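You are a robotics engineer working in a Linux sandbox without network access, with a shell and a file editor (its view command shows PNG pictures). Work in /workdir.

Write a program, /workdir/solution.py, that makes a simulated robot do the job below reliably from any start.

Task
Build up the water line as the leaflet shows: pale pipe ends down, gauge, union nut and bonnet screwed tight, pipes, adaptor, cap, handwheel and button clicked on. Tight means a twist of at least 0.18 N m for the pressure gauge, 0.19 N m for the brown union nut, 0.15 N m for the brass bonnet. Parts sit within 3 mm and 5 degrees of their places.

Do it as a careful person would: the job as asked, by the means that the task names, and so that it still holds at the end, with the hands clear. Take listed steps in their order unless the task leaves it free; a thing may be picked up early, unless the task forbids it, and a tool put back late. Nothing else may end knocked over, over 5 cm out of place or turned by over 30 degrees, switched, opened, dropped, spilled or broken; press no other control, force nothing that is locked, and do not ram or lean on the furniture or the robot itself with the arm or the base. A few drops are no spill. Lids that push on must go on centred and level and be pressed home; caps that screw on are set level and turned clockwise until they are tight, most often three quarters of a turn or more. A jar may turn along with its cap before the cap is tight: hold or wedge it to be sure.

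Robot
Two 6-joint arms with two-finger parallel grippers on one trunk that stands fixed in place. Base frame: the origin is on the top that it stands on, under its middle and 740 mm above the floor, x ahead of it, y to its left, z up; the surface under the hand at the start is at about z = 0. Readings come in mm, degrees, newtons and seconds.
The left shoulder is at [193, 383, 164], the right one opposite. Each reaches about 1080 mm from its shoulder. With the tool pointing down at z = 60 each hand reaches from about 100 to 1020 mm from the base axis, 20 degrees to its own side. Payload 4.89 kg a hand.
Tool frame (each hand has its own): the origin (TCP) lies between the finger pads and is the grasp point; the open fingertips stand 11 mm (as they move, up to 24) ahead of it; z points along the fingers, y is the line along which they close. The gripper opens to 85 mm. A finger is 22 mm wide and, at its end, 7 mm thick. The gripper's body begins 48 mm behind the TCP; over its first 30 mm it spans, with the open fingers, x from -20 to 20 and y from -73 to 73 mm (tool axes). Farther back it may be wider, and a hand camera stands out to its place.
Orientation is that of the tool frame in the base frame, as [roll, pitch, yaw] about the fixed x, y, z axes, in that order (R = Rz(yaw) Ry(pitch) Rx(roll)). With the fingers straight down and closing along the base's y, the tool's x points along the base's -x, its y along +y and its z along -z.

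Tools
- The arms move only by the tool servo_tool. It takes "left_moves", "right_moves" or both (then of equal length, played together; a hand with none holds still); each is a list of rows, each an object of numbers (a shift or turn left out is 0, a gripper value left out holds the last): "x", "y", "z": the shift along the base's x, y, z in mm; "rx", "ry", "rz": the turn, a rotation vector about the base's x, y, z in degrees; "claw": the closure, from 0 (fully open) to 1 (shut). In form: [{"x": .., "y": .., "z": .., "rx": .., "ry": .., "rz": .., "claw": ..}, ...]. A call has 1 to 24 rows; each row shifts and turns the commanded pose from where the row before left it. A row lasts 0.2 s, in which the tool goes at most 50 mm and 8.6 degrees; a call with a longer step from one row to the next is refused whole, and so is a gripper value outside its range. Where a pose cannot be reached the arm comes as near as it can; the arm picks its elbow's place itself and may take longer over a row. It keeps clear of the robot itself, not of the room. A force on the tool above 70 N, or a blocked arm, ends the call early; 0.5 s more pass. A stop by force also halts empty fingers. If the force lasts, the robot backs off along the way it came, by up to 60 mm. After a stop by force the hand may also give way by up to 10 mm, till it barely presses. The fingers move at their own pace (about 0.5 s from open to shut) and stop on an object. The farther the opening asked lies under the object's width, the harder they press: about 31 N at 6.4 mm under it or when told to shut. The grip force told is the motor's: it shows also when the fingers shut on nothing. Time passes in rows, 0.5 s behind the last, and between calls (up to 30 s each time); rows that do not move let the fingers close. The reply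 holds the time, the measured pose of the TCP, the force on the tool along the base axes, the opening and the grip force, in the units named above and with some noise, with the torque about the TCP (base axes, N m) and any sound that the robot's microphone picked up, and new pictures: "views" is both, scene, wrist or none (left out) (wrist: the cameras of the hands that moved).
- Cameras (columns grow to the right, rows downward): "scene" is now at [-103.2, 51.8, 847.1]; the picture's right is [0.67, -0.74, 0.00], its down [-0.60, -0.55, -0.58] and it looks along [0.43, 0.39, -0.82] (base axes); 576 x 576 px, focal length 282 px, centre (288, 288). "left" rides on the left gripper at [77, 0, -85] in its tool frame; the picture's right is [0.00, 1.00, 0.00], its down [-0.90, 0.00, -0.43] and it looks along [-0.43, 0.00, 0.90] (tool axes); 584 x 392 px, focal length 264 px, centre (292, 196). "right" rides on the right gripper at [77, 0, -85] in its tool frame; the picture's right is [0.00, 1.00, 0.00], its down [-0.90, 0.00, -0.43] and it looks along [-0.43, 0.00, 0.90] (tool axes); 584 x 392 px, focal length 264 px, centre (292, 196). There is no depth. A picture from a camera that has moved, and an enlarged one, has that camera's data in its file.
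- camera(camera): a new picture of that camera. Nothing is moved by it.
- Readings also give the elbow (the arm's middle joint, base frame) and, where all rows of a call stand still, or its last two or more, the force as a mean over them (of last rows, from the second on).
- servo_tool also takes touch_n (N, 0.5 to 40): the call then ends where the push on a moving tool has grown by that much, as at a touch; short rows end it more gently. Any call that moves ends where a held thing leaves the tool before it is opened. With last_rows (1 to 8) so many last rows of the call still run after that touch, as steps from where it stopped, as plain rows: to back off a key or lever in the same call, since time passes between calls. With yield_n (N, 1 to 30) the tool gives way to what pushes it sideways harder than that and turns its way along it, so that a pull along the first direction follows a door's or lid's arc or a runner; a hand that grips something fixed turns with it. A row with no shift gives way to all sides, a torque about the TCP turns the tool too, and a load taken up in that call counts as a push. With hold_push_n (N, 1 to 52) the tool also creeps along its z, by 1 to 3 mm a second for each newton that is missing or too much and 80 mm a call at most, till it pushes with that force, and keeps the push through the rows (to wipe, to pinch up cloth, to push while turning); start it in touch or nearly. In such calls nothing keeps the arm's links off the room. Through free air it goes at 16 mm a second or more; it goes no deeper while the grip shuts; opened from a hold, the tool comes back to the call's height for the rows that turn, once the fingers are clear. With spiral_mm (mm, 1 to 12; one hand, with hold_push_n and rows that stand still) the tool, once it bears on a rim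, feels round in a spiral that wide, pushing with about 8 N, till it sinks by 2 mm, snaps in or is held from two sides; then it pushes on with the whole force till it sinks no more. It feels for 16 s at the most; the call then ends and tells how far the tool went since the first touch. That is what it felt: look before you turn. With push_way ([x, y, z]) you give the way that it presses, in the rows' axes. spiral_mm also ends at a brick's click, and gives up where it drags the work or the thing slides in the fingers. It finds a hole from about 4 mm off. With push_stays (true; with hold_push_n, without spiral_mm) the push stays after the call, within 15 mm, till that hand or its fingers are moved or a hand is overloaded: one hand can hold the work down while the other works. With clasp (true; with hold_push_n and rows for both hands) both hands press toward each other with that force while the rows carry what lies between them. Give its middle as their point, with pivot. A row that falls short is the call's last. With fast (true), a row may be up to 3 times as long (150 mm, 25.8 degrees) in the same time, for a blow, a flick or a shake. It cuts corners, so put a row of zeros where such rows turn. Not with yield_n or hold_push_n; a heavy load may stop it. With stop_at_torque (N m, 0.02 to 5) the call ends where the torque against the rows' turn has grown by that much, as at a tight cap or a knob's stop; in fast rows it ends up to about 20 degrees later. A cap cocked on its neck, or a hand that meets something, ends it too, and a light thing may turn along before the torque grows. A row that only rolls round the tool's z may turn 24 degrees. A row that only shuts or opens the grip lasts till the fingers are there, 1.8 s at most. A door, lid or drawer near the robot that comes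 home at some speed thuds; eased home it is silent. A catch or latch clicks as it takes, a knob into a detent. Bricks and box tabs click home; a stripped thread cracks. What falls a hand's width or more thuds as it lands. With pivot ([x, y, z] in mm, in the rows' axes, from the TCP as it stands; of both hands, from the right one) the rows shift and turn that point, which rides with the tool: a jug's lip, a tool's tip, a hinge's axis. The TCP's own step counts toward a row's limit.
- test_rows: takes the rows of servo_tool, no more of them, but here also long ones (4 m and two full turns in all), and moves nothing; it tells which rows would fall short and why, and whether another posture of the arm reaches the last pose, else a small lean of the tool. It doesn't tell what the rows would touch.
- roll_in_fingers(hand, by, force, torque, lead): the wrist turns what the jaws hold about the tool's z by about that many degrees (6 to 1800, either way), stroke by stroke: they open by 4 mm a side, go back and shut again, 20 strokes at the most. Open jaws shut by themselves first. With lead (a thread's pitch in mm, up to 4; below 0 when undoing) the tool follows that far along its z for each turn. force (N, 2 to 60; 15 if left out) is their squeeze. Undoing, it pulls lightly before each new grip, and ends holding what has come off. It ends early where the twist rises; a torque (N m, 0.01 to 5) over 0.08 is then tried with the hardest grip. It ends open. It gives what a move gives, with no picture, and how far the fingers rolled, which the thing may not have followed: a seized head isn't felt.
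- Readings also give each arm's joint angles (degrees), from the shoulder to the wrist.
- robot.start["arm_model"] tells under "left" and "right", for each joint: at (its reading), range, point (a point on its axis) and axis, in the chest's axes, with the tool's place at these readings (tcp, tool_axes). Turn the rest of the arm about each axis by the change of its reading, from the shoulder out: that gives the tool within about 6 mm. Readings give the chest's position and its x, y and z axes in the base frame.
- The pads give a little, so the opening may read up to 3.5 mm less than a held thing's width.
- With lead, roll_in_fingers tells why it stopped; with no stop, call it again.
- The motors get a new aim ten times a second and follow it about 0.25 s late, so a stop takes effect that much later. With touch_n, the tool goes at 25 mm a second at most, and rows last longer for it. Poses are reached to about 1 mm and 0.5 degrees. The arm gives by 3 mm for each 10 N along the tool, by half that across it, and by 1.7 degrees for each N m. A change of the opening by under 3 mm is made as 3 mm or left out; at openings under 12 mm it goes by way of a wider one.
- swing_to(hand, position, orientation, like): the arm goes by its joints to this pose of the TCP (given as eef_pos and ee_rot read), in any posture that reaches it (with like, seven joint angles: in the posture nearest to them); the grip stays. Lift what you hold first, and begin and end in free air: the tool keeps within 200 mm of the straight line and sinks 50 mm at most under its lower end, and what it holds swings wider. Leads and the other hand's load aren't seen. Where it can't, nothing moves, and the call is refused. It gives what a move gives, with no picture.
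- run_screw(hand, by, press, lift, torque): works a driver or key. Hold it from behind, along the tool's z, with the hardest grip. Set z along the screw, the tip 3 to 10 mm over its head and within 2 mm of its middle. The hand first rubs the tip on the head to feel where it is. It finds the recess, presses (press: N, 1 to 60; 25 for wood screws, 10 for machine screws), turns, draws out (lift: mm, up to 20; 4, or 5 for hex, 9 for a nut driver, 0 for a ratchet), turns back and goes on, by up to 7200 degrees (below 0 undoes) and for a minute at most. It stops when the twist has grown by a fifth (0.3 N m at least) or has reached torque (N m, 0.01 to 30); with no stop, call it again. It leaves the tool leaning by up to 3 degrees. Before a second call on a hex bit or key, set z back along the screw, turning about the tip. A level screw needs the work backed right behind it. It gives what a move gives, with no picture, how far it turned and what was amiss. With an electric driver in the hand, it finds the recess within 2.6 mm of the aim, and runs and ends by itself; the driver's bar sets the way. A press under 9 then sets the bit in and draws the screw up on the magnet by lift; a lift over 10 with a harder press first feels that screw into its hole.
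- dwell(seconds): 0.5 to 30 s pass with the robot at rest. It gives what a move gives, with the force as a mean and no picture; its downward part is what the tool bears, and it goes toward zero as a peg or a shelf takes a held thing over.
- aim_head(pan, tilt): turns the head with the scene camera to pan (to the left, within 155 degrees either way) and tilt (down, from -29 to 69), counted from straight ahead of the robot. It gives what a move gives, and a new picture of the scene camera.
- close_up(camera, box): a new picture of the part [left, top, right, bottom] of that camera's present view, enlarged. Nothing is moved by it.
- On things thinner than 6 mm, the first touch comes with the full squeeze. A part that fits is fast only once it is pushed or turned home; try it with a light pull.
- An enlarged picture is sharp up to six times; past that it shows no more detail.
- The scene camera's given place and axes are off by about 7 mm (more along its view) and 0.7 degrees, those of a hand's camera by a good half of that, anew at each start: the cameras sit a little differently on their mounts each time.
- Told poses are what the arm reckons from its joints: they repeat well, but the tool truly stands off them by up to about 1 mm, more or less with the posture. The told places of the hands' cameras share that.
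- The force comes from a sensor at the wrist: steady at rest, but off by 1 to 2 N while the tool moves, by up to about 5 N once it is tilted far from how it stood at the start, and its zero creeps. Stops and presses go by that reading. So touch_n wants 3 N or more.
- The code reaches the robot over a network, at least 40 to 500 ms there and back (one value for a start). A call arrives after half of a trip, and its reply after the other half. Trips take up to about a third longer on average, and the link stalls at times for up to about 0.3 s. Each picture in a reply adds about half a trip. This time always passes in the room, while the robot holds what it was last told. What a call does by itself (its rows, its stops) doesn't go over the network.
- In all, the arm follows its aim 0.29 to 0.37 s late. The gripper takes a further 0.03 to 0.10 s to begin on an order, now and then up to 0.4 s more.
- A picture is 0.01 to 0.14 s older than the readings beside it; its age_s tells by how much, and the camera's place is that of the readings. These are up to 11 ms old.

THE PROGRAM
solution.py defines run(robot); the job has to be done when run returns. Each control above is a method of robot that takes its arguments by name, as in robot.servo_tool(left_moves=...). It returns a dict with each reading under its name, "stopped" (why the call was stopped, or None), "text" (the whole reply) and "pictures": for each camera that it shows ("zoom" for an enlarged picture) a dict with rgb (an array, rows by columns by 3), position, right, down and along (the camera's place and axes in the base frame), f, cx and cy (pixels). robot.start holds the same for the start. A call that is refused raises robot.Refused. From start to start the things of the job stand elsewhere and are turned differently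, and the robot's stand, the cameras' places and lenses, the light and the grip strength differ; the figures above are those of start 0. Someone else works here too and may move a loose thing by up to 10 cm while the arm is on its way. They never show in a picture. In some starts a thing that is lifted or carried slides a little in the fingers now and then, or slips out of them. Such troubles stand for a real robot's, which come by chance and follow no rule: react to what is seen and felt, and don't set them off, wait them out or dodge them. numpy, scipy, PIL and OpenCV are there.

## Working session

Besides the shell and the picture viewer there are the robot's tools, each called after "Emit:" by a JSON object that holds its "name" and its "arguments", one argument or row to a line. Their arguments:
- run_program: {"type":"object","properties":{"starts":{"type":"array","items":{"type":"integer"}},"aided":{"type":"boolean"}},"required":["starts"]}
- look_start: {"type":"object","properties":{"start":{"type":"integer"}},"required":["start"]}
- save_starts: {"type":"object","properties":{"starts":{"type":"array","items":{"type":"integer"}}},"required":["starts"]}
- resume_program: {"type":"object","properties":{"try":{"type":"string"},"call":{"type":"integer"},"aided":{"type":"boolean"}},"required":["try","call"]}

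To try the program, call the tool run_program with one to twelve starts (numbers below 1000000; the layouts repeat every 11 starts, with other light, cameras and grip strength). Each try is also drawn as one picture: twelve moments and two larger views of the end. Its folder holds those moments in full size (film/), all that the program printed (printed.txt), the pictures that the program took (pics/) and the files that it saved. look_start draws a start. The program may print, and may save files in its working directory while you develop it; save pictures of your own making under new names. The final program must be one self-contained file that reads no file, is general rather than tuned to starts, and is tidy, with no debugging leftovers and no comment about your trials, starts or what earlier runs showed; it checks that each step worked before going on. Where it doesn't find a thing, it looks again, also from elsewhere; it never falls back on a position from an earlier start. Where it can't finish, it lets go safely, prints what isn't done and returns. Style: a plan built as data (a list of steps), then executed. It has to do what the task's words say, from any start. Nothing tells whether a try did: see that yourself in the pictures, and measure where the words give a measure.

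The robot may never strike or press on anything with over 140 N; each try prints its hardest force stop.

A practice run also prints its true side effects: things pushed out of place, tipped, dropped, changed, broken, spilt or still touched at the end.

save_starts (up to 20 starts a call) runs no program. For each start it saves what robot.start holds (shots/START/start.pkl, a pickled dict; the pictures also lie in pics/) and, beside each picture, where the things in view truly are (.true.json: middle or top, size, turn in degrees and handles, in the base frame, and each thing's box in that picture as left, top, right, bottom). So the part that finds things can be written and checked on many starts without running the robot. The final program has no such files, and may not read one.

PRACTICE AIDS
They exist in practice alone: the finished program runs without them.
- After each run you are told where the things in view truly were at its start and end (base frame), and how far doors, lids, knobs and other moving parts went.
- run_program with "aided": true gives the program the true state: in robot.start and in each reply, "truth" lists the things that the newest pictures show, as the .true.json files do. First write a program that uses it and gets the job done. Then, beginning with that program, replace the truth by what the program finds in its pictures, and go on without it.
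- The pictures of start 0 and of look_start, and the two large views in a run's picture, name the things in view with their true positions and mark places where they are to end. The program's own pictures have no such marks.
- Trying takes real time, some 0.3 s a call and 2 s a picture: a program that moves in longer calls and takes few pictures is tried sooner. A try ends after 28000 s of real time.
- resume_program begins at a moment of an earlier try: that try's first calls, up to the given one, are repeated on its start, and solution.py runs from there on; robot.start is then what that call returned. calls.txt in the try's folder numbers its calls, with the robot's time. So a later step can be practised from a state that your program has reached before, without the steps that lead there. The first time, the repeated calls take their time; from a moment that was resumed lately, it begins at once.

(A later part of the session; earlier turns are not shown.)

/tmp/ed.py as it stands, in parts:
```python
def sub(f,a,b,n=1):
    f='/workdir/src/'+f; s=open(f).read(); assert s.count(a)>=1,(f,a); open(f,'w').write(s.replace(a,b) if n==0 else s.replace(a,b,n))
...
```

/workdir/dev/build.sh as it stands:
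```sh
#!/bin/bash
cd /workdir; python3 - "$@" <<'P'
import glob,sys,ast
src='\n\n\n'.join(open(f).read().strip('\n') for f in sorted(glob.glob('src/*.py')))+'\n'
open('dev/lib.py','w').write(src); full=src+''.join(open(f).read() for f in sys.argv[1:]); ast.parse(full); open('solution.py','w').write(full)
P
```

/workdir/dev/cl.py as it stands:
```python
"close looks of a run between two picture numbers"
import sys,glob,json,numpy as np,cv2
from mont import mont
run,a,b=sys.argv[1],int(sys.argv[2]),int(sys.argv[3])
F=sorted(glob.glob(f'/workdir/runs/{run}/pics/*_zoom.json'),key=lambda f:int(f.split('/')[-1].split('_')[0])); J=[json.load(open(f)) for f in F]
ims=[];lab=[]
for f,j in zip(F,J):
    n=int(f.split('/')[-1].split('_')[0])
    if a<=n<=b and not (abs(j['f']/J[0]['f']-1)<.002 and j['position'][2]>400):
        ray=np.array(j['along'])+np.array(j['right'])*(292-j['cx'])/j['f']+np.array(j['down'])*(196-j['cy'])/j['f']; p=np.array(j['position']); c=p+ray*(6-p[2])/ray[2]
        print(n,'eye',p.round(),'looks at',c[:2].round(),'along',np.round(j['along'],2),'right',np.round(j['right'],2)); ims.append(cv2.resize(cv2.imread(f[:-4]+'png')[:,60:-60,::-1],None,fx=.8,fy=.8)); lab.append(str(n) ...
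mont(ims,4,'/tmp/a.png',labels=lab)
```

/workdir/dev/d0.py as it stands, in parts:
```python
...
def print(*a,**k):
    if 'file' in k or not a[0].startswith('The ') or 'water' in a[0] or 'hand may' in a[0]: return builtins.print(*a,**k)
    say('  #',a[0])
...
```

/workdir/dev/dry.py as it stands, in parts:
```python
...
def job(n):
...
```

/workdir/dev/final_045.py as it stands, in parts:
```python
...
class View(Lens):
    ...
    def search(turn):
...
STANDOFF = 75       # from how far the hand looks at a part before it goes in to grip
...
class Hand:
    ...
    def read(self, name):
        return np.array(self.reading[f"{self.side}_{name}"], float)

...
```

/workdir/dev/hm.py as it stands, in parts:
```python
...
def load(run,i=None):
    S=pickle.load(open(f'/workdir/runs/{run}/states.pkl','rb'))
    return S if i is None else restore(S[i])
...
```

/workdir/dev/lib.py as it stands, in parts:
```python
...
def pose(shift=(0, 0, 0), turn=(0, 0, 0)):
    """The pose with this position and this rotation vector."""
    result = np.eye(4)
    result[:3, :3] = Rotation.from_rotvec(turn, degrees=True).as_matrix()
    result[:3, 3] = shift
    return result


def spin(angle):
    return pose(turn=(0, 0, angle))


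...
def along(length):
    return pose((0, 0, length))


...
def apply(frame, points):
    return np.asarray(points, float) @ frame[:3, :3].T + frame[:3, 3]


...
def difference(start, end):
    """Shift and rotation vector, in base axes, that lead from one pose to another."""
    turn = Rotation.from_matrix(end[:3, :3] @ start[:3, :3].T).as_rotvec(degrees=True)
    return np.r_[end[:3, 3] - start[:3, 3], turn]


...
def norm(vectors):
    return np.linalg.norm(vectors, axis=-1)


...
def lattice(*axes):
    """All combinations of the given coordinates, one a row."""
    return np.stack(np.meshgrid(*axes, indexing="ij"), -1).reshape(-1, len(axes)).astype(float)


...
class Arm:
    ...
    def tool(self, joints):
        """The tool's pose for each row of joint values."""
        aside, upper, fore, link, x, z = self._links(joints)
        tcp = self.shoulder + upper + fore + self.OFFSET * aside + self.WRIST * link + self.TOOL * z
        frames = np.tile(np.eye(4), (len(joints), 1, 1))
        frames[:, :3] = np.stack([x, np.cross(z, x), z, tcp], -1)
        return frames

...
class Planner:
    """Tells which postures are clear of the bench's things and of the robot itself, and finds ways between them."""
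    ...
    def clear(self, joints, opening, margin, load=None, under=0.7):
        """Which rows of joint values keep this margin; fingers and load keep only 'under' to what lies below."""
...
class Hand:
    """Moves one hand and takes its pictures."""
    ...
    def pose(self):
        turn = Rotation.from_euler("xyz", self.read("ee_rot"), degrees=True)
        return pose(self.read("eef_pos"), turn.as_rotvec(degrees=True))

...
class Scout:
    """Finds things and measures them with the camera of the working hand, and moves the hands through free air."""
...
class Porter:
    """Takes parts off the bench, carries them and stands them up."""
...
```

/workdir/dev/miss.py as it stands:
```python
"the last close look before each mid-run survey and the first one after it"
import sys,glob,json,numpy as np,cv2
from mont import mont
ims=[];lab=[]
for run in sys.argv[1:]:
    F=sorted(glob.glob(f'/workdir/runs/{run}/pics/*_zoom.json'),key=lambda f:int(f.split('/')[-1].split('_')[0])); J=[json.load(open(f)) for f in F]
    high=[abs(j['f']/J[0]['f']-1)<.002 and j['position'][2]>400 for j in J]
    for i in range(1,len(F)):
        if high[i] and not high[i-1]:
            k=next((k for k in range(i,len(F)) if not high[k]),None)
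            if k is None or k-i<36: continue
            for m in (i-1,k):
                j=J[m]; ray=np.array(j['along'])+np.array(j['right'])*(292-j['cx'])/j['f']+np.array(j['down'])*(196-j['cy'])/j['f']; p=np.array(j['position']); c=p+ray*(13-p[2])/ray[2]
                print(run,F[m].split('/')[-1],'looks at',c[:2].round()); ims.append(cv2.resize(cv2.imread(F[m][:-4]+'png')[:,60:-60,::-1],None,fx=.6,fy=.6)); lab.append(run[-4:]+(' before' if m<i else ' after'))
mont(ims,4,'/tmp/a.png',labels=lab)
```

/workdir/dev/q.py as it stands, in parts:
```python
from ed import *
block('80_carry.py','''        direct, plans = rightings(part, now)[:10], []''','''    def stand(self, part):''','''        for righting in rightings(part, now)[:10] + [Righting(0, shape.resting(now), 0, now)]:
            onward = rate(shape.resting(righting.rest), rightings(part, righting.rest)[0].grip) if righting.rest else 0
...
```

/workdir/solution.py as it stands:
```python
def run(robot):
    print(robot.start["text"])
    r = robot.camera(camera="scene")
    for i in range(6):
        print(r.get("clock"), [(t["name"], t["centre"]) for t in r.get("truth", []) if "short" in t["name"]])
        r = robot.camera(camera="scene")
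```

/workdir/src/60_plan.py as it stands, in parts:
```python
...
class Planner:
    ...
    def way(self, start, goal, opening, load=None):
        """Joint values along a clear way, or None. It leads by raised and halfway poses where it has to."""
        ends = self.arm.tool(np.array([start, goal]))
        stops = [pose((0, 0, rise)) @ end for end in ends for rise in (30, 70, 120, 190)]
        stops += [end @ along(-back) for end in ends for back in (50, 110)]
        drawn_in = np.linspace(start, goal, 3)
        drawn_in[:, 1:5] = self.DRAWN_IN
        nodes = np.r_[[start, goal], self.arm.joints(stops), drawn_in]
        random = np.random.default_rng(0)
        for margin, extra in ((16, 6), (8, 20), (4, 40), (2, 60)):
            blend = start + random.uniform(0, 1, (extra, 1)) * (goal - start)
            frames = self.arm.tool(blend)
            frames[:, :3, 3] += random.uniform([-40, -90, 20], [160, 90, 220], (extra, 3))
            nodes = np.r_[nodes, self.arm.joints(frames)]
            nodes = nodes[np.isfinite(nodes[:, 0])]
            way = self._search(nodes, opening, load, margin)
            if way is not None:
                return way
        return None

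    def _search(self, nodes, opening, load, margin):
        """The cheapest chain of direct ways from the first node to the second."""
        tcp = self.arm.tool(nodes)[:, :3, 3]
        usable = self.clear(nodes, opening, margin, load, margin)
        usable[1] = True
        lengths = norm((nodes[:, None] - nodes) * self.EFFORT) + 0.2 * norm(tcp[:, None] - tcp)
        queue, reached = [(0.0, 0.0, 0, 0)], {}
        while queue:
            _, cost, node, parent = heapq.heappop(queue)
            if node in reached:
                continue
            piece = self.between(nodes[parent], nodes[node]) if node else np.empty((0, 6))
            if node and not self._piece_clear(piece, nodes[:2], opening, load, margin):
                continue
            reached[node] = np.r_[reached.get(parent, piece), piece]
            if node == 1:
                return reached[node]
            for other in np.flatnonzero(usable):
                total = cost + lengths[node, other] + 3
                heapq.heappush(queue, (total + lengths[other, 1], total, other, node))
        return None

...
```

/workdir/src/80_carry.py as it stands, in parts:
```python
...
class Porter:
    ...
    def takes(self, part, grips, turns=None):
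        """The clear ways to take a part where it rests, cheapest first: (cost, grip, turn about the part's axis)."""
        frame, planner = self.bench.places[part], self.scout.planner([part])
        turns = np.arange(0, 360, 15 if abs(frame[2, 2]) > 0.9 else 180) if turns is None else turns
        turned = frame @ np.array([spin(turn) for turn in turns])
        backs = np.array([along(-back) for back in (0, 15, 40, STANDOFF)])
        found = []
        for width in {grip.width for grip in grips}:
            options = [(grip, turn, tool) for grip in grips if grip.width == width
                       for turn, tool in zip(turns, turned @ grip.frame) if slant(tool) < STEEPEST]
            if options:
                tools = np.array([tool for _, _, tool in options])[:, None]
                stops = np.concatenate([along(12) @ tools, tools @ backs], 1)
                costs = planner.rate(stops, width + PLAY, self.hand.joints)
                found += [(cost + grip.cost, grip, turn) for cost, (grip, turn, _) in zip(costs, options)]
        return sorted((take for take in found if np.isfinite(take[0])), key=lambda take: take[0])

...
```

Emit:
{"name": "resume_program", "arguments": {
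  "try": "045_start1015",
  "call": 807,
  "aided": true
}}

```text
start 1015: the program ran to its end; ended at 1726 s after 7 calls; force stops 0; side effects: wl stub on the floor; picture: runs/046_start1015/film.png
truly, at the start (base frame, mm): orange strainer washer middle [455.0, 592.0, 8.0], turned 113.0 degrees; black union gasket middle [148.0, 701.0, 6.0], turned -169.0 degrees; brown union tail middle [259.0, 472.0, 18.0], turned -50.0 degrees; brass jumper middle [429.0, 325.0, 15.0], turned 18.0 degrees; chrome cover dome middle [363.0, 152.0, 12.0], turned 156.0 degrees; long brown pipe middle [162.0, 565.0, 13.0], turned -80.0 degrees; blue adaptor middle [280.0, 622.0, 17.0], turned 104.0 degrees; brown union nut middle [420.0, 430.0, 12.0], turned -82.0 degrees; pressure gauge middle [335.0, 703.0, 23.0], turned 38.0 degrees; short brown pipe middle [516.0, 672.0, 13.0], turned 165.0 degrees; red handwheel middle [388.0, 244.0, 11.0], turned 34.0 degrees; white test cap middle [396.0, 795.0, 13.0], turned -67.0 degrees; orange socket tester middle [300.0, 825.0, 35.0], turned -90.0 degrees; blue dimmer module middle [230.0, 890.0, 21.0], turned -85.0 degrees; white switch module middle [230.0, 970.0, 15.0], turned -96.0 degrees; red cement tile middle [440.0, -5.0, 8.0], turned -85.0 degrees
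truly, at the end (base frame, mm): orange strainer washer middle [340.0, 520.0, 158.0], turned 58.0 degrees; black union gasket middle [340.0, 425.0, 68.0], turned 110.0 degrees; brown union tail middle [340.0, 425.0, 86.0], turned -80.0 degrees; chrome cover dome middle [340.0, 330.0, 76.0], turned -173.0 degrees; long brown pipe middle [340.0, 520.0, 95.0], turned 74.0 degrees; blue adaptor middle [340.0, 520.0, 140.0], turned 124.0 degrees; brown union nut middle [340.0, 425.0, 72.0], turned -72.0 degrees; pressure gauge middle [340.0, 519.0, 176.0], turned -5.0 degrees; red handwheel middle [340.0, 330.0, 115.0], turned 52.0 degrees; white test cap middle [396.0, 795.0, 13.0], turned -67.0 degrees; blue index button middle [141.0, 224.0, 7.0], turned -123.0 degrees; orange socket tester middle [300.0, 825.0, 35.0], turned -90.0 degrees; white dimmer knob middle [230.0, 820.0, 8.0], turned -90.0 degrees; blue dimmer module middle [230.0, 890.0, 21.0], turned -85.0 degrees; white switch module middle [230.0, 970.0, 15.0], turned -96.0 degrees; white cover plate middle [385.0, 935.0, 6.0], turned -95.0 degrees
clock: 1723.4
left_eef_pos: [232.9, 661.8, 231.0]
left_ee_rot: [176.1, -59.5, -57.1]
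left_ft_force: [0.5, 1.2, 2.2]
left_moment: [0.26, 0.23, -0.09]
left_width: 0.0
left_grasp_force: 19.3
left_joint angles: [-98.3, -0.6, 0.0, 113.2, 54.6, 72.7, 12.8]
left_elbow: [67.8, 416.0, 588.9]
right_eef_pos: [300.3, -760.6, 369.1]
right_ee_rot: [180.0, 0.2, -180.0]
right_ft_force: [-0.4, 2.2, 0.8]
right_moment: [-0.33, -0.06, 0.02]
right_width: 52.4
right_grasp_force: 0.1
right_joint angles: [-73.7, -13.1, 0.0, 98.2, 85.1, 89.8, -73.6]
right_elbow: [40.0, -325.9, 578.2]
left joints allow a turn about the tool's z of: [180.0, -160.0]
chest position: [0.1, 0.0, 163.9]
chest axes: [[1.0, -0.0001, 0.0], [0.0001, 1.0, 0.0], [0.0, 0.0, 1.0]]
heard: thud
stopped in row 17 (left hand): the held thing left the tool; the commanded pose is now the measured one
None []
None []
None []
None []
None []
None []
```

```bash
cd /workdir; cp dev/final_045.py solution.py; python - <<'E'
import glob,re,numpy as np
R=[]
for r in sorted(glob.glob('runs/03[5-9]_*')):
    L=open(r+'/log.txt').read().split('\n')
    for i,l in enumerate(L):
        m=re.search(r'SLIP (.*) (lift|travel|over) tcp \[(.*?)\]',l)
        if not m: continue
        tcp=np.array(m.group(3).split(),float)
        s=next((x for x in L[i+1:i+40] if 'SEEK' in x or 'SLIP' in x or 'STEP' in x),'')
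        t=re.search(r'TRUE \(\[(.*?)\], (\S+),',s) if 'SEEK' in s else None
        if t: c=np.array(t.group(1).split(','),float); R.append((m.group(1),m.group(2),tcp[2],np.hypot(*(c-tcp)[:2]),c))
for x in sorted(R,key=lambda x:x[2]): print(x[0].split()[-1],x[1],int(x[2]),'->',int(x[3]),end=' | ')
E
echo; cat dev/dry.py dev/fake.py dev/lay.py dev/st.py
```

```text
nut lift 46 -> 1 | tail lift 57 -> 5 | adaptor travel 64 -> 17 | dome lift 65 -> 1 | bonnet travel 66 -> 13 | gasket lift 70 -> 0 | button travel 70 -> 28 | gasket lift 71 -> 2 | tail travel 71 -> 23 | button lift 71 -> 34 | cap travel 72 -> 7 | washer lift 76 -> 3 | tail lift 79 -> 43 | pipe travel 82 -> 19 | cap travel 83 -> 94 | pipe travel 83 -> 43 | dome lift 84 -> 11 | nut lift 84 -> 22 | bonnet lift 84 -> 1 | pipe travel 87 -> 72 | nut lift 87 -> 5 | pipe lift 88 -> 15 | pipe lift 90 -> 17 | gasket lift 90 -> 0 | bonnet travel 92 -> 68 | tail lift 92 -> 14 | pipe travel 95 -> 210 | gauge lift 97 -> 30 | bonnet travel 98 -> 33 | gauge lift 98 -> 87 | tail lift 99 -> 5 | handwheel travel 100 -> 20 | bonnet travel 102 -> 20 | pipe travel 102 -> 65 | adaptor travel 105 -> 22 | tail travel 107 -> 48 | nut travel 108 -> 14 | bonnet travel 109 -> 24 | handwheel travel 109 -> 62 | bonnet travel 112 -> 84 | handwheel travel 114 -> 17 | pipe lift 115 -> 0 | jumper travel 116 -> 17 | washer travel 118 -> 20 | gasket travel 120 -> 61 | gasket travel 121 -> 19 | nut travel 122 -> 42 | dome travel 133 -> 12 | gasket over 135 -> 54 | jumper travel 139 -> 16 | jumper over 145 -> 109 | gasket over 146 -> 174 | adaptor travel 160 -> 140 | handwheel travel 163 -> 19 | dome travel 166 -> 118 | nut travel 169 -> 33 | handwheel travel 170 -> 69 | nut travel 170 -> 97 | gauge travel 172 -> 59 | tail travel 175 -> 113 | jumper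 travel 176 -> 77 | pipe travel 178 -> 30 | button travel 181 -> 161 | button travel 181 -> 328 | handwheel travel 182 -> 195 | button travel 182 -> 89 | pipe travel 197 -> 200 | gauge travel 197 -> 22 | nut travel 198 -> 202 | button over 202 -> 310 | washer travel 205 -> 89 | washer travel 206 -> 122 | handwheel travel 206 -> 154 | pipe over 207 -> 174 | adaptor travel 209 -> 102 | handwheel travel 210 -> 141 | washer travel 210 -> 190 | washer travel 215 -> 192 | cap over 225 -> 3 | adaptor travel 225 -> 223 | tail travel 226 -> 162 | cap travel 229 -> 250 | cap travel 233 -> 48 | washer over 240 -> 100 | pipe travel 262 -> 29 | gauge travel 274 -> 135 | 
"whole job on the kinematic fake with perfect perception; dry.py first last (numbers >= 11: random layouts)"
from lay import *
import time,traceback
from scipy.spatial import cKDTree
def randomise(s,seed):
    b=s.bench; rng=np.random.default_rng(seed); side=np.sign(b.manifold[1,3])
    E=np.array([apply(f,BY[k].shape.middle)[:2]-[0,g['manifold'][1,3]] for g in LAY.values() for k,f in g['places'].items()])
    old=b.places; b.places={}
    for p in sorted(PARTS,key=lambda p:-p.shape.reach):
        rest=p.shape.settles[round(lean(old[p]))]; H=cv2.dilate(b.heights(),disc_kernel(6))
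        while True:
            c=E[rng.integers(len(E))]*[1,rng.choice([-1,1])]+rng.normal(0,25,2)+[0,b.manifold[1,3]]
            f=sites([[*c,0,rng.uniform(0,360)]])[0]@p.shape.resting(rest); sk=apply(f,p.skin[::7])
            if 60<c[0]<580 and norm(c-s.hand.arm.shoulder[:2])>116 and norm(sk[:,:2]-s.hand.arm.shoulder[:2]).min()>95 and H[b.index(sk)].max()<8 and all(norm(c-apply(q,k.shape.middle)[:2])>p.shape.radius+k.shape.radius+14 for k,q in b.places.items()): break
        b.places[p]=f
OUT=[]
Hand.look=lambda *a:None; Hand.holds=lambda *a:True; Scout.measure=lambda *a:None; Scout.in_hand=lambda s,p,h,w:h
Scout.receiver=lambda s,g,h:(s.bench.port(g) if g in PORTS else s.bench.places[g])[:2,3]
def on_line(s,part,guess,*b,headings=(90, -90, 120, -120, 60, -60, 0, 30, -30, 150, -150)):
    m=apply(guess,part.shape.middle); v=[s.visit(m,sl,190,h) for sl,h in ((30,(0,30,-30,60,-60,150,-150)),(60,headings))]
    if not all(v): OUT.append(f'view{v}:{part.name}')
    return guess,1.0
Scout.on_line=on_line
def approach(s):
    b=s.bench; m=(b.cells[...,0]<500); b.others=np.where(m,np.minimum(b.others,80),b.others)
Scout.chart_approach=approach
_take=Porter.take
def take(s,part,grip,turn):
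    s.hand.robot.least=grip.width; r=_take(s,part,grip,turn); OUT.append('.' if grip.cost<30 else f'{part.name.split()[-1]}:w{grip.width:.0f}g{grip.cost:.0f}'); return r
Porter.take=take
_drag=Porter.drag
def drag(s,part): s.hand.robot.least=0; _drag(s,part); OUT.append('d')
Porter.drag=drag
_grip=Hand.grip
Hand.grip=lambda s,o:_grip(s,max(o,getattr(s.robot,'least',0)) if o!=14 else o)
def wind(s,step,limit,twist=None):
    room=next((t for t in s.stretches(step,along(-max(0,s.height-step.seat))@s.hand.pose) if 0 in t),[0]); span=min(120,room[-1]-room[0])
    if span<120: OUT.append(f'span{span}:{step.part.name}')
    s.porter.let_go(); s.bench.places[step.part]=s.seat(step)
    if span<30: raise Trouble('no room to turn')
Fitter.wind=wind
Fitter.click=lambda s,step:s.porter.let_go()
def report(trouble): raise RuntimeError(f'{trouble} {[f.name for f in traceback.extract_tb(sys.exc_info()[2])]}')
import lib
def again(n,action):
    try: return action(0)
    except Trouble as t: report(t)
lib.again=again; lib.print=lambda *a:None
def job(n):
    r,s=layout(n%11); OUT.clear(); t=time.time()
    if n>=11: randomise(s,n)
    f=Fitter(s)
    try: f.make_room(PLAN)
    except RuntimeError as e: OUT.append(f'\n   FAIL early {e}\n')
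    OUT.append('|')
    for step in PLAN:
        try: f.persist(step,f.fit)
        except (RuntimeError,Trouble) as e:
            OUT.append(f'\n   FAIL {e}\n'); f.porter.part=None; s.bench.places[step.part]=f.seat(step); s.bench.fitted.append(step.part)
            r.put(s.hand.side,s.hand.arm.tool([[0,-8,86,78,90,0.]])[0]); s.hand.reading=r.r; s.hand.aim=s.hand.pose
    print(n,'%.0fs'%(time.time()-t),r.rows,''.join(o if len(o)==1 else f' {o} ' for o in OUT),flush=True)
if __name__=='__main__':
    for n in (range(int(sys.argv[1]),int(sys.argv[2])+1) if len(sys.argv)>2 else map(int,sys.argv[1].split(','))): job(n)
"kinematic stand-in for the robot: no physics, no pictures"
from show import *
np.set_printoptions(suppress=True,precision=2,linewidth=160)
class Fake:
    def __init__(s,start=None):
        s.start=start or pickle.load(open('/workdir/shots/0/start.pkl','rb')); s.r={k:v for k,v in s.start.items()}; s.arms={d:Arm(d,s.start) for d in('left','right')}; s.rows=0
        s.r['stopped']=None; s.r['text']=''
    def put(s,d,T):
        q=s.arms[d].joints([T])[0]
        s.r=dict(s.r); s.r[d+'_eef_pos']=T[:3,3]; s.r[d+'_ee_rot']=Rotation.from_matrix(T[:3,:3]).as_euler('xyz',degrees=True); s.r[d+'_joint angles']=np.insert(q,2,0)
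        assert np.isfinite(q[0]),'unreachable'
    def servo_tool(s,**k):
        d='left' if 'left_moves' in k else 'right'
        T=pose(s.r[d+'_eef_pos'],Rotation.from_euler('xyz',s.r[d+'_ee_rot'],degrees=True).as_rotvec(degrees=True)); w=s.r[d+'_width']
        for r in k[d+'_moves']:
            v=np.array([r.get(a,0) for a in('x','y','z','rx','ry','rz')]); T=pose(T[:3,3]+v[:3],v[3:])@pose(-T[:3,3])@T; s.rows+=1
            if 'claw' in r: w=85*(1-r['claw'])
        s.put(d,T); s.r[d+'_width']=w
        return s.r
from hm import *
LAY=pickle.load(open('/workdir/dev/lay.pkl','rb')); S0=load('032_start5')[0]
def layout(n):
    g=LAY[n]; S=dict(S0,side=g['side'],manifold=g['manifold'],level=g['manifold'][2,3],others=g['others'].copy(),places=g['places'],fitted=[],mount=g['mount'])
    S['joints']=np.array([0,-8,86,78,90,0.]); return restore(S)
"restores a saved state on the kinematic fake robot"
from fake import *
class Refused(Exception): pass
Fake.Refused=Refused
BY={p.name:p for p in PARTS}
def restore(S):
    st=dict(S['start'],pictures=pickle.load(open('/workdir/shots/0/start.pkl','rb'))['pictures'])
    r=Fake(pickle.load(open('/workdir/shots/0/start.pkl','rb'))); s=Scout(r)
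    for h in (s.hand,s.other): h.settle(along(350-h.pose[2,3])@h.pose); h.grip(14)
    for _ in range(2): s.change_hands(); s.park()
    if s.hand.side!=S['side']: s.change_hands()
    b=s.bench; b.manifold=S['manifold']; b.others=S['others']; b.places={BY[n]:f for n,f in S['places'].items()}; b.fitted=[BY[n] for n in S['fitted']]
    s.hand.mount=S['mount']; s.hand.tone=S['tone']; r.put(s.hand.side,s.hand.arm.tool([S['joints']])[0]); s.hand.reading=r.r; s.hand.aim=s.hand.pose
    return r,s
```

```bash
cd /workdir; dev/build.sh; cat > dev/high.py <<'E'
"how high and long loads are carried in the dry run"
import dry
from dry import *
REC=[]
_go=Scout.go
def go(s,frame,load=None,opening=None):
    if load is None: return _go(s,frame,load,opening)
    kind='stand' if any(f.name=='stand' for f in traceback.extract_stack()) else 'fit'
    old=Hand.follow; Z=[]
    def follow(h,frames,step=45.0,rest=0,**k):
        last=h.aim
        for f in frames:
            c=difference(last,f); n=int(max(norm(c[:3])/step,norm(c[3:])/8.4))+1
            Z.extend(np.linspace(apply(last,load.mean(0)),apply(f,load.mean(0)),n+1)[1:]); last=f
        return old(h,frames,step,rest,**k)
    Hand.follow=follow
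    try: _go(s,frame,load,opening)
    finally: Hand.follow=old
    Z=np.array(Z); REC.append((kind,CURP[0],len(Z),Z[:,2].max(),Z[-1,2],norm(np.diff(Z[:,:2],axis=0)).sum(),np.sum((np.maximum(Z[:,2]-60,0)/140)**2),Z[:,0].min()))
Scout.go=go
CURP=['']
_c=Porter.carry
def carry(s,*a): CURP[0]=s.part.name.split()[-1]; return _c(s,*a)
Porter.carry=carry
tot={}
for n in map(int,sys.argv[1].split(',')):
    REC.clear(); job(n)
    print('   ',' '.join(f'{k[0]}:{p}/{r}r/{int(z)}' for k,p,r,z,e,l,x,m in REC if z>e+25 and z>125))
    for k in('stand','fit'):
        R=np.array([r[2:] for r in REC if r[0]==k]); print('   ',k,'n',len(R),'rows %d'%R[:,0].sum(),'way %d'%R[:,3].sum(),'risk %.0f'%R[:,4].sum(),'min x %d'%R[:,5].min(),flush=True)
E
nproc; free -g | head -2; cd dev; (for a in 0,1,2 3,4,5 6,7,8 9,10; do OMP_NUM_THREADS=1 timeout 560 python high.py $a > /tmp/h_$a.txt 2>&1 & done; wait); cat /tmp/h_0,1,2.txt /tmp/h_3,4,5.txt /tmp/h_6,7,8.txt /tmp/h_9,10.txt | cut -c1-260
```

```text
2
               total        used        free      shared  buff/cache   available
Mem:               3           0           3           0           0           3
0 130s 2901 |......... adaptor:w34g38 ....... span75:pressure gauge ......
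    s:pipe/29r/140
    stand n 8 rows 111 way 1539 risk 9 min x 72
    fit n 14 rows 170 way 3302 risk 82 min x 142
1 139s 3015 |..... bonnet:w9g31 ...................
    s:bonnet/61r/132 s:adaptor/24r/245 s:adaptor/31r/143 f:pipe/20r/278
    stand n 10 rows 212 way 1164 risk 39 min x 134
    fit n 14 rows 142 way 2419 risk 78 min x 199
2 85s 3103 |.................. span90:pressure gauge .......
    s:pipe/19r/137 s:pipe/36r/386 f:cap/38r/244
    stand n 10 rows 164 way 1676 risk 68 min x 166
    fit n 14 rows 180 way 2900 risk 121 min x 201
3 118s 2791 |............... span75:pressure gauge . pipe:w52g42 .....
    f:tail/18r/237 f:pipe/19r/279
    stand n 7 rows 107 way 951 risk 0 min x 147
    fit n 14 rows 163 way 2885 risk 98 min x 169
4 94s 2796 |............... span45:pressure gauge .......
    s:adaptor/29r/143 f:pipe/19r/255
    stand n 7 rows 105 way 953 risk 5 min x 127
    fit n 14 rows 158 way 2839 risk 86 min x 96
5 96s 2743 .|.............. span75:pressure gauge .. pipe:w25g31 ...
    s:pipe/18r/135 f:tail/14r/199 s:adaptor/24r/128 f:cap/20r/279
    stand n 6 rows 103 way 1247 risk 4 min x 211
    fit n 14 rows 159 way 2805 risk 93 min x 168
6 98s 2759 |..... bonnet:w9g50 ...............
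    s:bonnet/18r/192 f:bonnet/26r/228 f:pipe/18r/271
    stand n 6 rows 87 way 1053 risk 8 min x 132
    fit n 14 rows 183 way 3351 risk 105 min x 160
7 126s 2954 .|........ adaptor:w34g39 ....... span75:pressure gauge ......
    s:bonnet/25r/138 s:adaptor/27r/211 s:pipe/19r/141 f:pipe/26r/254 f:cap/20r/245
    stand n 8 rows 146 way 1862 risk 17 min x 119
    fit n 14 rows 200 way 3647 risk 125 min x 127
8 111s 2934 .|......................
    
    stand n 8 rows 145 way 875 risk 3 min x 100
    fit n 14 rows 135 way 2308 risk 62 min x 152
9 146s 2839 .|.... bonnet:w9g36 ......... span60:pressure gauge .......
    f:tail/19r/218 s:adaptor/22r/154 f:nut/15r/206 f:pipe/18r/277
    stand n 7 rows 110 way 1377 risk 3 min x 117
    fit n 14 rows 172 way 3021 risk 102 min x 152
10 142s 2867 |......... 
   FAIL there is no clear way for the arm ['again', 'attempt', 'fit', 'bring', 'fetch', 'stand', 'take', 'take', 'go', 'go']
 ..............
    f:handwheel/30r/242
    stand n 9 rows 130 way 1149 risk 3 min x 79
    fit n 13 rows 160 way 2559 risk 92 min x 123
```

```bash
cd /workdir/dev; python - <<'E'
from ed import *
sub('60_plan.py','''        """Joint values along a clear way, or None. It leads by raised and halfway poses where it has to."""
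        ends = self.arm.tool(np.array([start, goal]))
        stops = [pose((0, 0, rise)) @ end for end in ends for rise in (30, 70, 120, 190)]
        stops += [end @ along(-back) for end in ends for back in (50, 110)]
''','''        """Joint values along a clear way, or None. It leads by raised and halfway poses where it has to."""
        ends = self.arm.tool(np.array([start, goal]))
        stops = [pose((0, 0, rise)) @ end for end in ends for rise in (30, 70, 120, 190)]
        stops += [end @ along(-back) for end in ends for back in (50, 110)]
        if load is not None:
            beside = lattice(np.arange(0, 360, 45), [min(0, ends[0, 2, 3] - ends[1, 2, 3]), 0])
            stops += [pose(apply(spin(heading), (100, 0, rise))) @ ends[1] for heading, rise in beside]
''')
sub('60_plan.py','''        """The cheapest chain of direct ways from the first node to the second."""
        tcp = self.arm.tool(nodes)[:, :3, 3]
''','''        """The cheapest chain of direct ways from the first node to the second; a load is kept low, lest it fall far."""
        tcp = self.arm.tool(nodes)[:, :3, 3]
        heights = np.zeros(len(nodes)) if load is None else np.maximum(tcp[:, 2] - 70, 0) / 40
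        tolls = 1 + (heights[:, None] ** 2 + heights[:, None] * heights + heights ** 2) / 3
''')
sub('60_plan.py','''total = cost + lengths[node, other] + 3''','''total = cost + lengths[node, other] * tolls[node, other] + 3''')
E
cd ..; dev/build.sh; cd dev; cat > runhigh.sh <<'E'
(for a in 0,1,2,3,4,5 6,7,8,9,10; do OMP_NUM_THREADS=1 timeout 570 python high.py $a > /tmp/h_$a.txt 2>&1 & done; wait); cat /tmp/h_0,1,2,3,4,5.txt /tmp/h_6,7,8,9,10.txt | cut -c1-260 | awk '/^    (stand|fit) n/{r[$1]+=$9; w[$1]+=$5; printf "%s %s/%s; ", $1,$5,$9; if($1=="fit") print ""; next} {print} END{for(k in r) print k,"risk",r[k],"rows",w[k]}'
E
bash runhigh.sh
```

```text
0 57s 2942 |......... adaptor:w34g38 ....... span75:pressure gauge ......
    
stand 114/3; fit 209/62; 
1 61s 3038 |..... bonnet:w9g31 ...................
    s:bonnet/63r/128 s:adaptor/28r/233 s:adaptor/31r/143
stand 220/28; fit 158/54; 
2 67s 3139 |.................. span90:pressure gauge .......
    s:pipe/21r/131 s:pipe/39r/387
stand 172/67; fit 208/59; 
3 50s 2815 |............... span75:pressure gauge . pipe:w52g42 .....
    
stand 107/0; fit 186/54; 
4 38s 2833 |............... span45:pressure gauge .......
    
stand 107/1; fit 193/58; 
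5 44s 2788 .|.............. span75:pressure gauge .. pipe:w25g31 ...
    s:pipe/18r/135 s:adaptor/24r/128
stand 103/4; fit 204/57; 
6 45s 2801 |..... bonnet:w9g50 ...............
    s:bonnet/22r/192
stand 90/7; fit 223/60; 
7 57s 2974 .|........ adaptor:w34g39 ....... span75:pressure gauge ......
    s:bonnet/25r/138 s:pipe/19r/141
stand 146/6; fit 219/72; 
8 67s 2956 .|......................
    
stand 145/2; fit 157/51; 
9 62s 2891 .|.... bonnet:w9g36 ......... span60:pressure gauge .......
    s:adaptor/23r/154
stand 117/3; fit 217/60; 
10 57s 2896 |......... 
   FAIL there is no clear way for the arm ['again', 'attempt', 'fit', 'bring', 'fetch', 'stand', 'take', 'take', 'go', 'go']
 ..............
    
stand 132/2; fit 186/57; 
stand risk 123 rows 1453
fit risk 644 rows 2160
```

```bash
cd /workdir/dev; cat > h2.py <<'E'
import dry
from dry import *
_way=Planner.way
def way(s,start,goal,opening,load=None):
    w=_way(s,start,goal,opening,load)
    st=any(f.name=='stand' for f in traceback.extract_stack())
    if w is None or (load is not None and st and (s.arm.tool(w)[:,2,3].max()>135 or np.abs(goal-start).max()>150)):
        e=s.arm.tool(np.array([start,goal])); print('  way',None if w is None else round(s.arm.tool(w)[:,2,3].max()),'from',start.round(),e[0,:3,3].round(),e[0,:3,2].round(1),'to',goal.round(),e[1,:3,3].round(),e[1,:3,2].round(1),'clear',[s.clear(np.array([start,goal]),opening,m,load).tolist() for m in(2,8,16)],'op',opening,flush=True)
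    return w
Planner.way=way
for n in map(int,sys.argv[1].split(',')): job(n)
E
(OMP_NUM_THREADS=1 python h2.py 1,2 > /tmp/h1.txt 2>&1 & OMP_NUM_THREADS=1 python h2.py 6,10 > /tmp/h2.txt 2>&1; wait); cat /tmp/h1.txt /tmp/h2.txt | cut -c1-260
```

```text
  way 107 from [   9.   -6.  133.   98.   83. -167.] [ 269. -220.   90.] [-0.5  0.1 -0.9] to [ -7. -15. 149.  88.  46.  34.] [ 210. -134.  107.] [-0.4  0.7 -0.5] clear [[True, True], [True, True], [True, True]] op 25.000000000000007
  way 143 from [-15. -29. 147. 104.  93. 168.] [ 262. -350.   90.] [-0.3  0.  -1. ] to [ 57.  21. 114.  74. 120. -16.] [ 211. -167.   94.] [ 0.  -0.9 -0.4] clear [[True, True], [True, True], [True, True]] op 8.999999999999996
  way 252 from [  42.   27.   95.  111.   79. -133.] [373. 102.  87.] [-0.3  0.  -1. ] to [ 52.   7. 131. 145.  76. -67.] [175.  43.  67.] [-0.1  0.2 -1. ] clear [[True, True], [True, True], [True, True]] op 34.0
  way 156 from [ 72.  21. 105. 105. 112. 136.] [169.  54.  86.] [ 0.2 -0.4 -0.9] to [ 75.  30. 103.  82. 127. -26.] [177. -21.  65.] [ 0.4 -0.7 -0.5] clear [[True, True], [True, True], [True, True]] op 34.0
1 66s 3038 |..... bonnet:w9g31 ...................
  way 158 from [-71.  -8. 146. 129.  53.  76.] [412. 590.  88.] [ 0.5 -0.3 -0.8] to [-39.  26. 103.  84. 120. 154.] [387. 671.  81.] [-0.8 -0.  -0.6] clear [[True, True], [True, True], [True, True]] op 25.000000000000007
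  way 116 from [  20.    6.  124.   97.   71. -154.] [269. 118.  86.] [-0.6 -0.1 -0.8] to [ 29.  15. 122.  88.  68.  18.] [193.  91.  69.] [-0.8  0.  -0.6] clear [[True, True], [True, True], [True, True]] op 31.000000000000004
  way 87 from [-31.  18. 110.  83.  95.  -5.] [410. 498.  88.] [-0.6 -0.3 -0.7] to [-44.  25. 102.  83. 100. 170.] [410. 636.  71.] [-0.6 -0.4 -0.7] clear [[True, True], [True, True], [True, True]] op 34.0
  way 424 from [ 55.  16. 130. 151. 135. -97.] [351.  70.  87.] [ 0.6  0.4 -0.7] to [ 61.  15. 128. 143. 135.  91.] [309.  54.  89.] [ 0.6  0.4 -0.7] clear [[True, True], [True, True], [True, True]] op 25.000000000000007
2 63s 3139 |.................. span90:pressure gauge .......
  way 120 from [-76. -16. 143. 104.  70.  40.] [319. 562.  90.] [ 0.3 -0.4 -0.9] to [-121.   -3.  138.   78.   65. -165.] [196. 650. 107.] [ 0.7 -0.4 -0.5] clear [[True, True], [True, True], [True, True]] op 25.000000000000007
  way 226 from [-64. -19. 146.  81.  82. 167.] [242. 411.  90.] [-0.2 -0.7 -0.7] to [-108.    2.  129.   86.   82.    8.] [153. 675.  92.] [ 0.4 -0.6 -0.7] clear [[True, True], [False, True], [False, True]] op 8.999999999999996
6 45s 2801 |..... bonnet:w9g50 ...............
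  way 110 from [ 42.  37.  83.  69. 104. -11.] [362. -47.  85.] [-0.4 -0.7 -0.6] to [ 41.  34.  84.  82. 101. 165.] [397.  -8.  85.] [-0.3 -0.5 -0.8] clear [[True, True], [True, True], [False, True]] op 25.000000000000007
  way None from [  0. -22. 145.  88.  75.  21.] [ 177. -222.   94.] [-0.6  0.3 -0.8] to [  1. -22. 147.  90.  75.  21.] [ 171. -220.   86.] [-0.6  0.3 -0.8] clear [[True, False], [False, False], [False, False]] op 46.0
  way 84 from [-60. -10. 149. 106.  46.  47.] [ 407. -416.   85.] [ 0.4  0.7 -0.6] to [ -57.  -10.  147.  117.   57. -122.] [ 405. -460.   74.] [ 0.3  0.5 -0.8] clear [[True, True], [True, True], [False, True]] op 25.000000000000007
10 62s 2896 |......... 
   FAIL there is no clear way for the arm ['again', 'attempt', 'fit', 'bring', 'fetch', 'stand', 'take', 'take', 'go']
 ..............
```

```bash
cd /workdir/dev; python - <<'E'
from ed import *
sub('80_carry.py',"for back in (0, 15, 40, STANDOFF)])","for back in (0, 15, 40, STANDOFF - 10, STANDOFF)])")
E
python miss.py 045_start1013 | tr '\n' ';'; echo; python cl.py 045_start1013 225 470 | cut -c1-70
```

```text
045_start1013 240_zoom.json looks at [ 241. -349.];045_start1013 314_zoom.json looks at [ 195. -318.];045_start1013 319_zoom.json looks at [ 194. -318.];045_start1013 392_zoom.json looks at [170. 208.];045_start1013 552_zoom.json looks at [ 222. -209.];045_start1013 630_zoom.json looks at [ 147. -240.];045_start1013 744_zoom.json looks at [ 312. -491.];045_start1013 815_zoom.json looks at [ 321. -483.];
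232 eye [ 244. -180.  256.] looks at [ 391. -180.] along [ 0.51  0.   
234 eye [ 340. -342.  187.] looks at [340. -28.] along [ 0.    0.87 -0
240 eye [ 398. -357.  152.] looks at [ 233. -349.] along [-0.74  0.04 
314 eye [ 318. -335.  151.] looks at [ 189. -317.] along [-0.75  0.07 
316 eye [ 318. -335.  148.] looks at [ 190. -318.] along [-0.75  0.07 
319 eye [ 228. -366.  202.] looks at [ 193. -316.] along [-0.22  0.24 
392 eye [ 88. 135. 178.] looks at [173. 211.] along [ 0.41  0.36 -0.84
399 eye [ 53. 161. 144.] looks at [185.  87.] along [ 0.48 -0.27 -0.84
408 eye [275.  34. 110.] looks at [132. 116.] along [-0.77  0.45 -0.46
410 eye [ 61. 112. 184.] looks at [144. 111.] along [ 0.42  0.   -0.91
418 eye [449.  51. 178.] looks at [419.   0.] along [-0.23 -0.39 -0.89
427 eye [378. -33. 196.] looks at [437.  27.] along [ 0.3   0.31 -0.9 
435 eye [ 266. -350.  263.] looks at [ 468. -402.] along [ 0.42 -0.11 
436 eye [ 266. -350.  263.] looks at [ 372. -378.] along [ 0.42 -0.11 
437 eye [ 266. -350.  263.] looks at [ 364. -376.] along [ 0.42 -0.11 
459 eye [ 245. -369.  261.] looks at [ 394. -370.] along [ 0.51 -0.   
461 eye [ 341. -534.  192.] looks at [ 341. -209.] along [-0.    0.87 
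464 eye [ 395. -424.  262.] looks at [ 314. -342.] along [-0.3   0.31 
```

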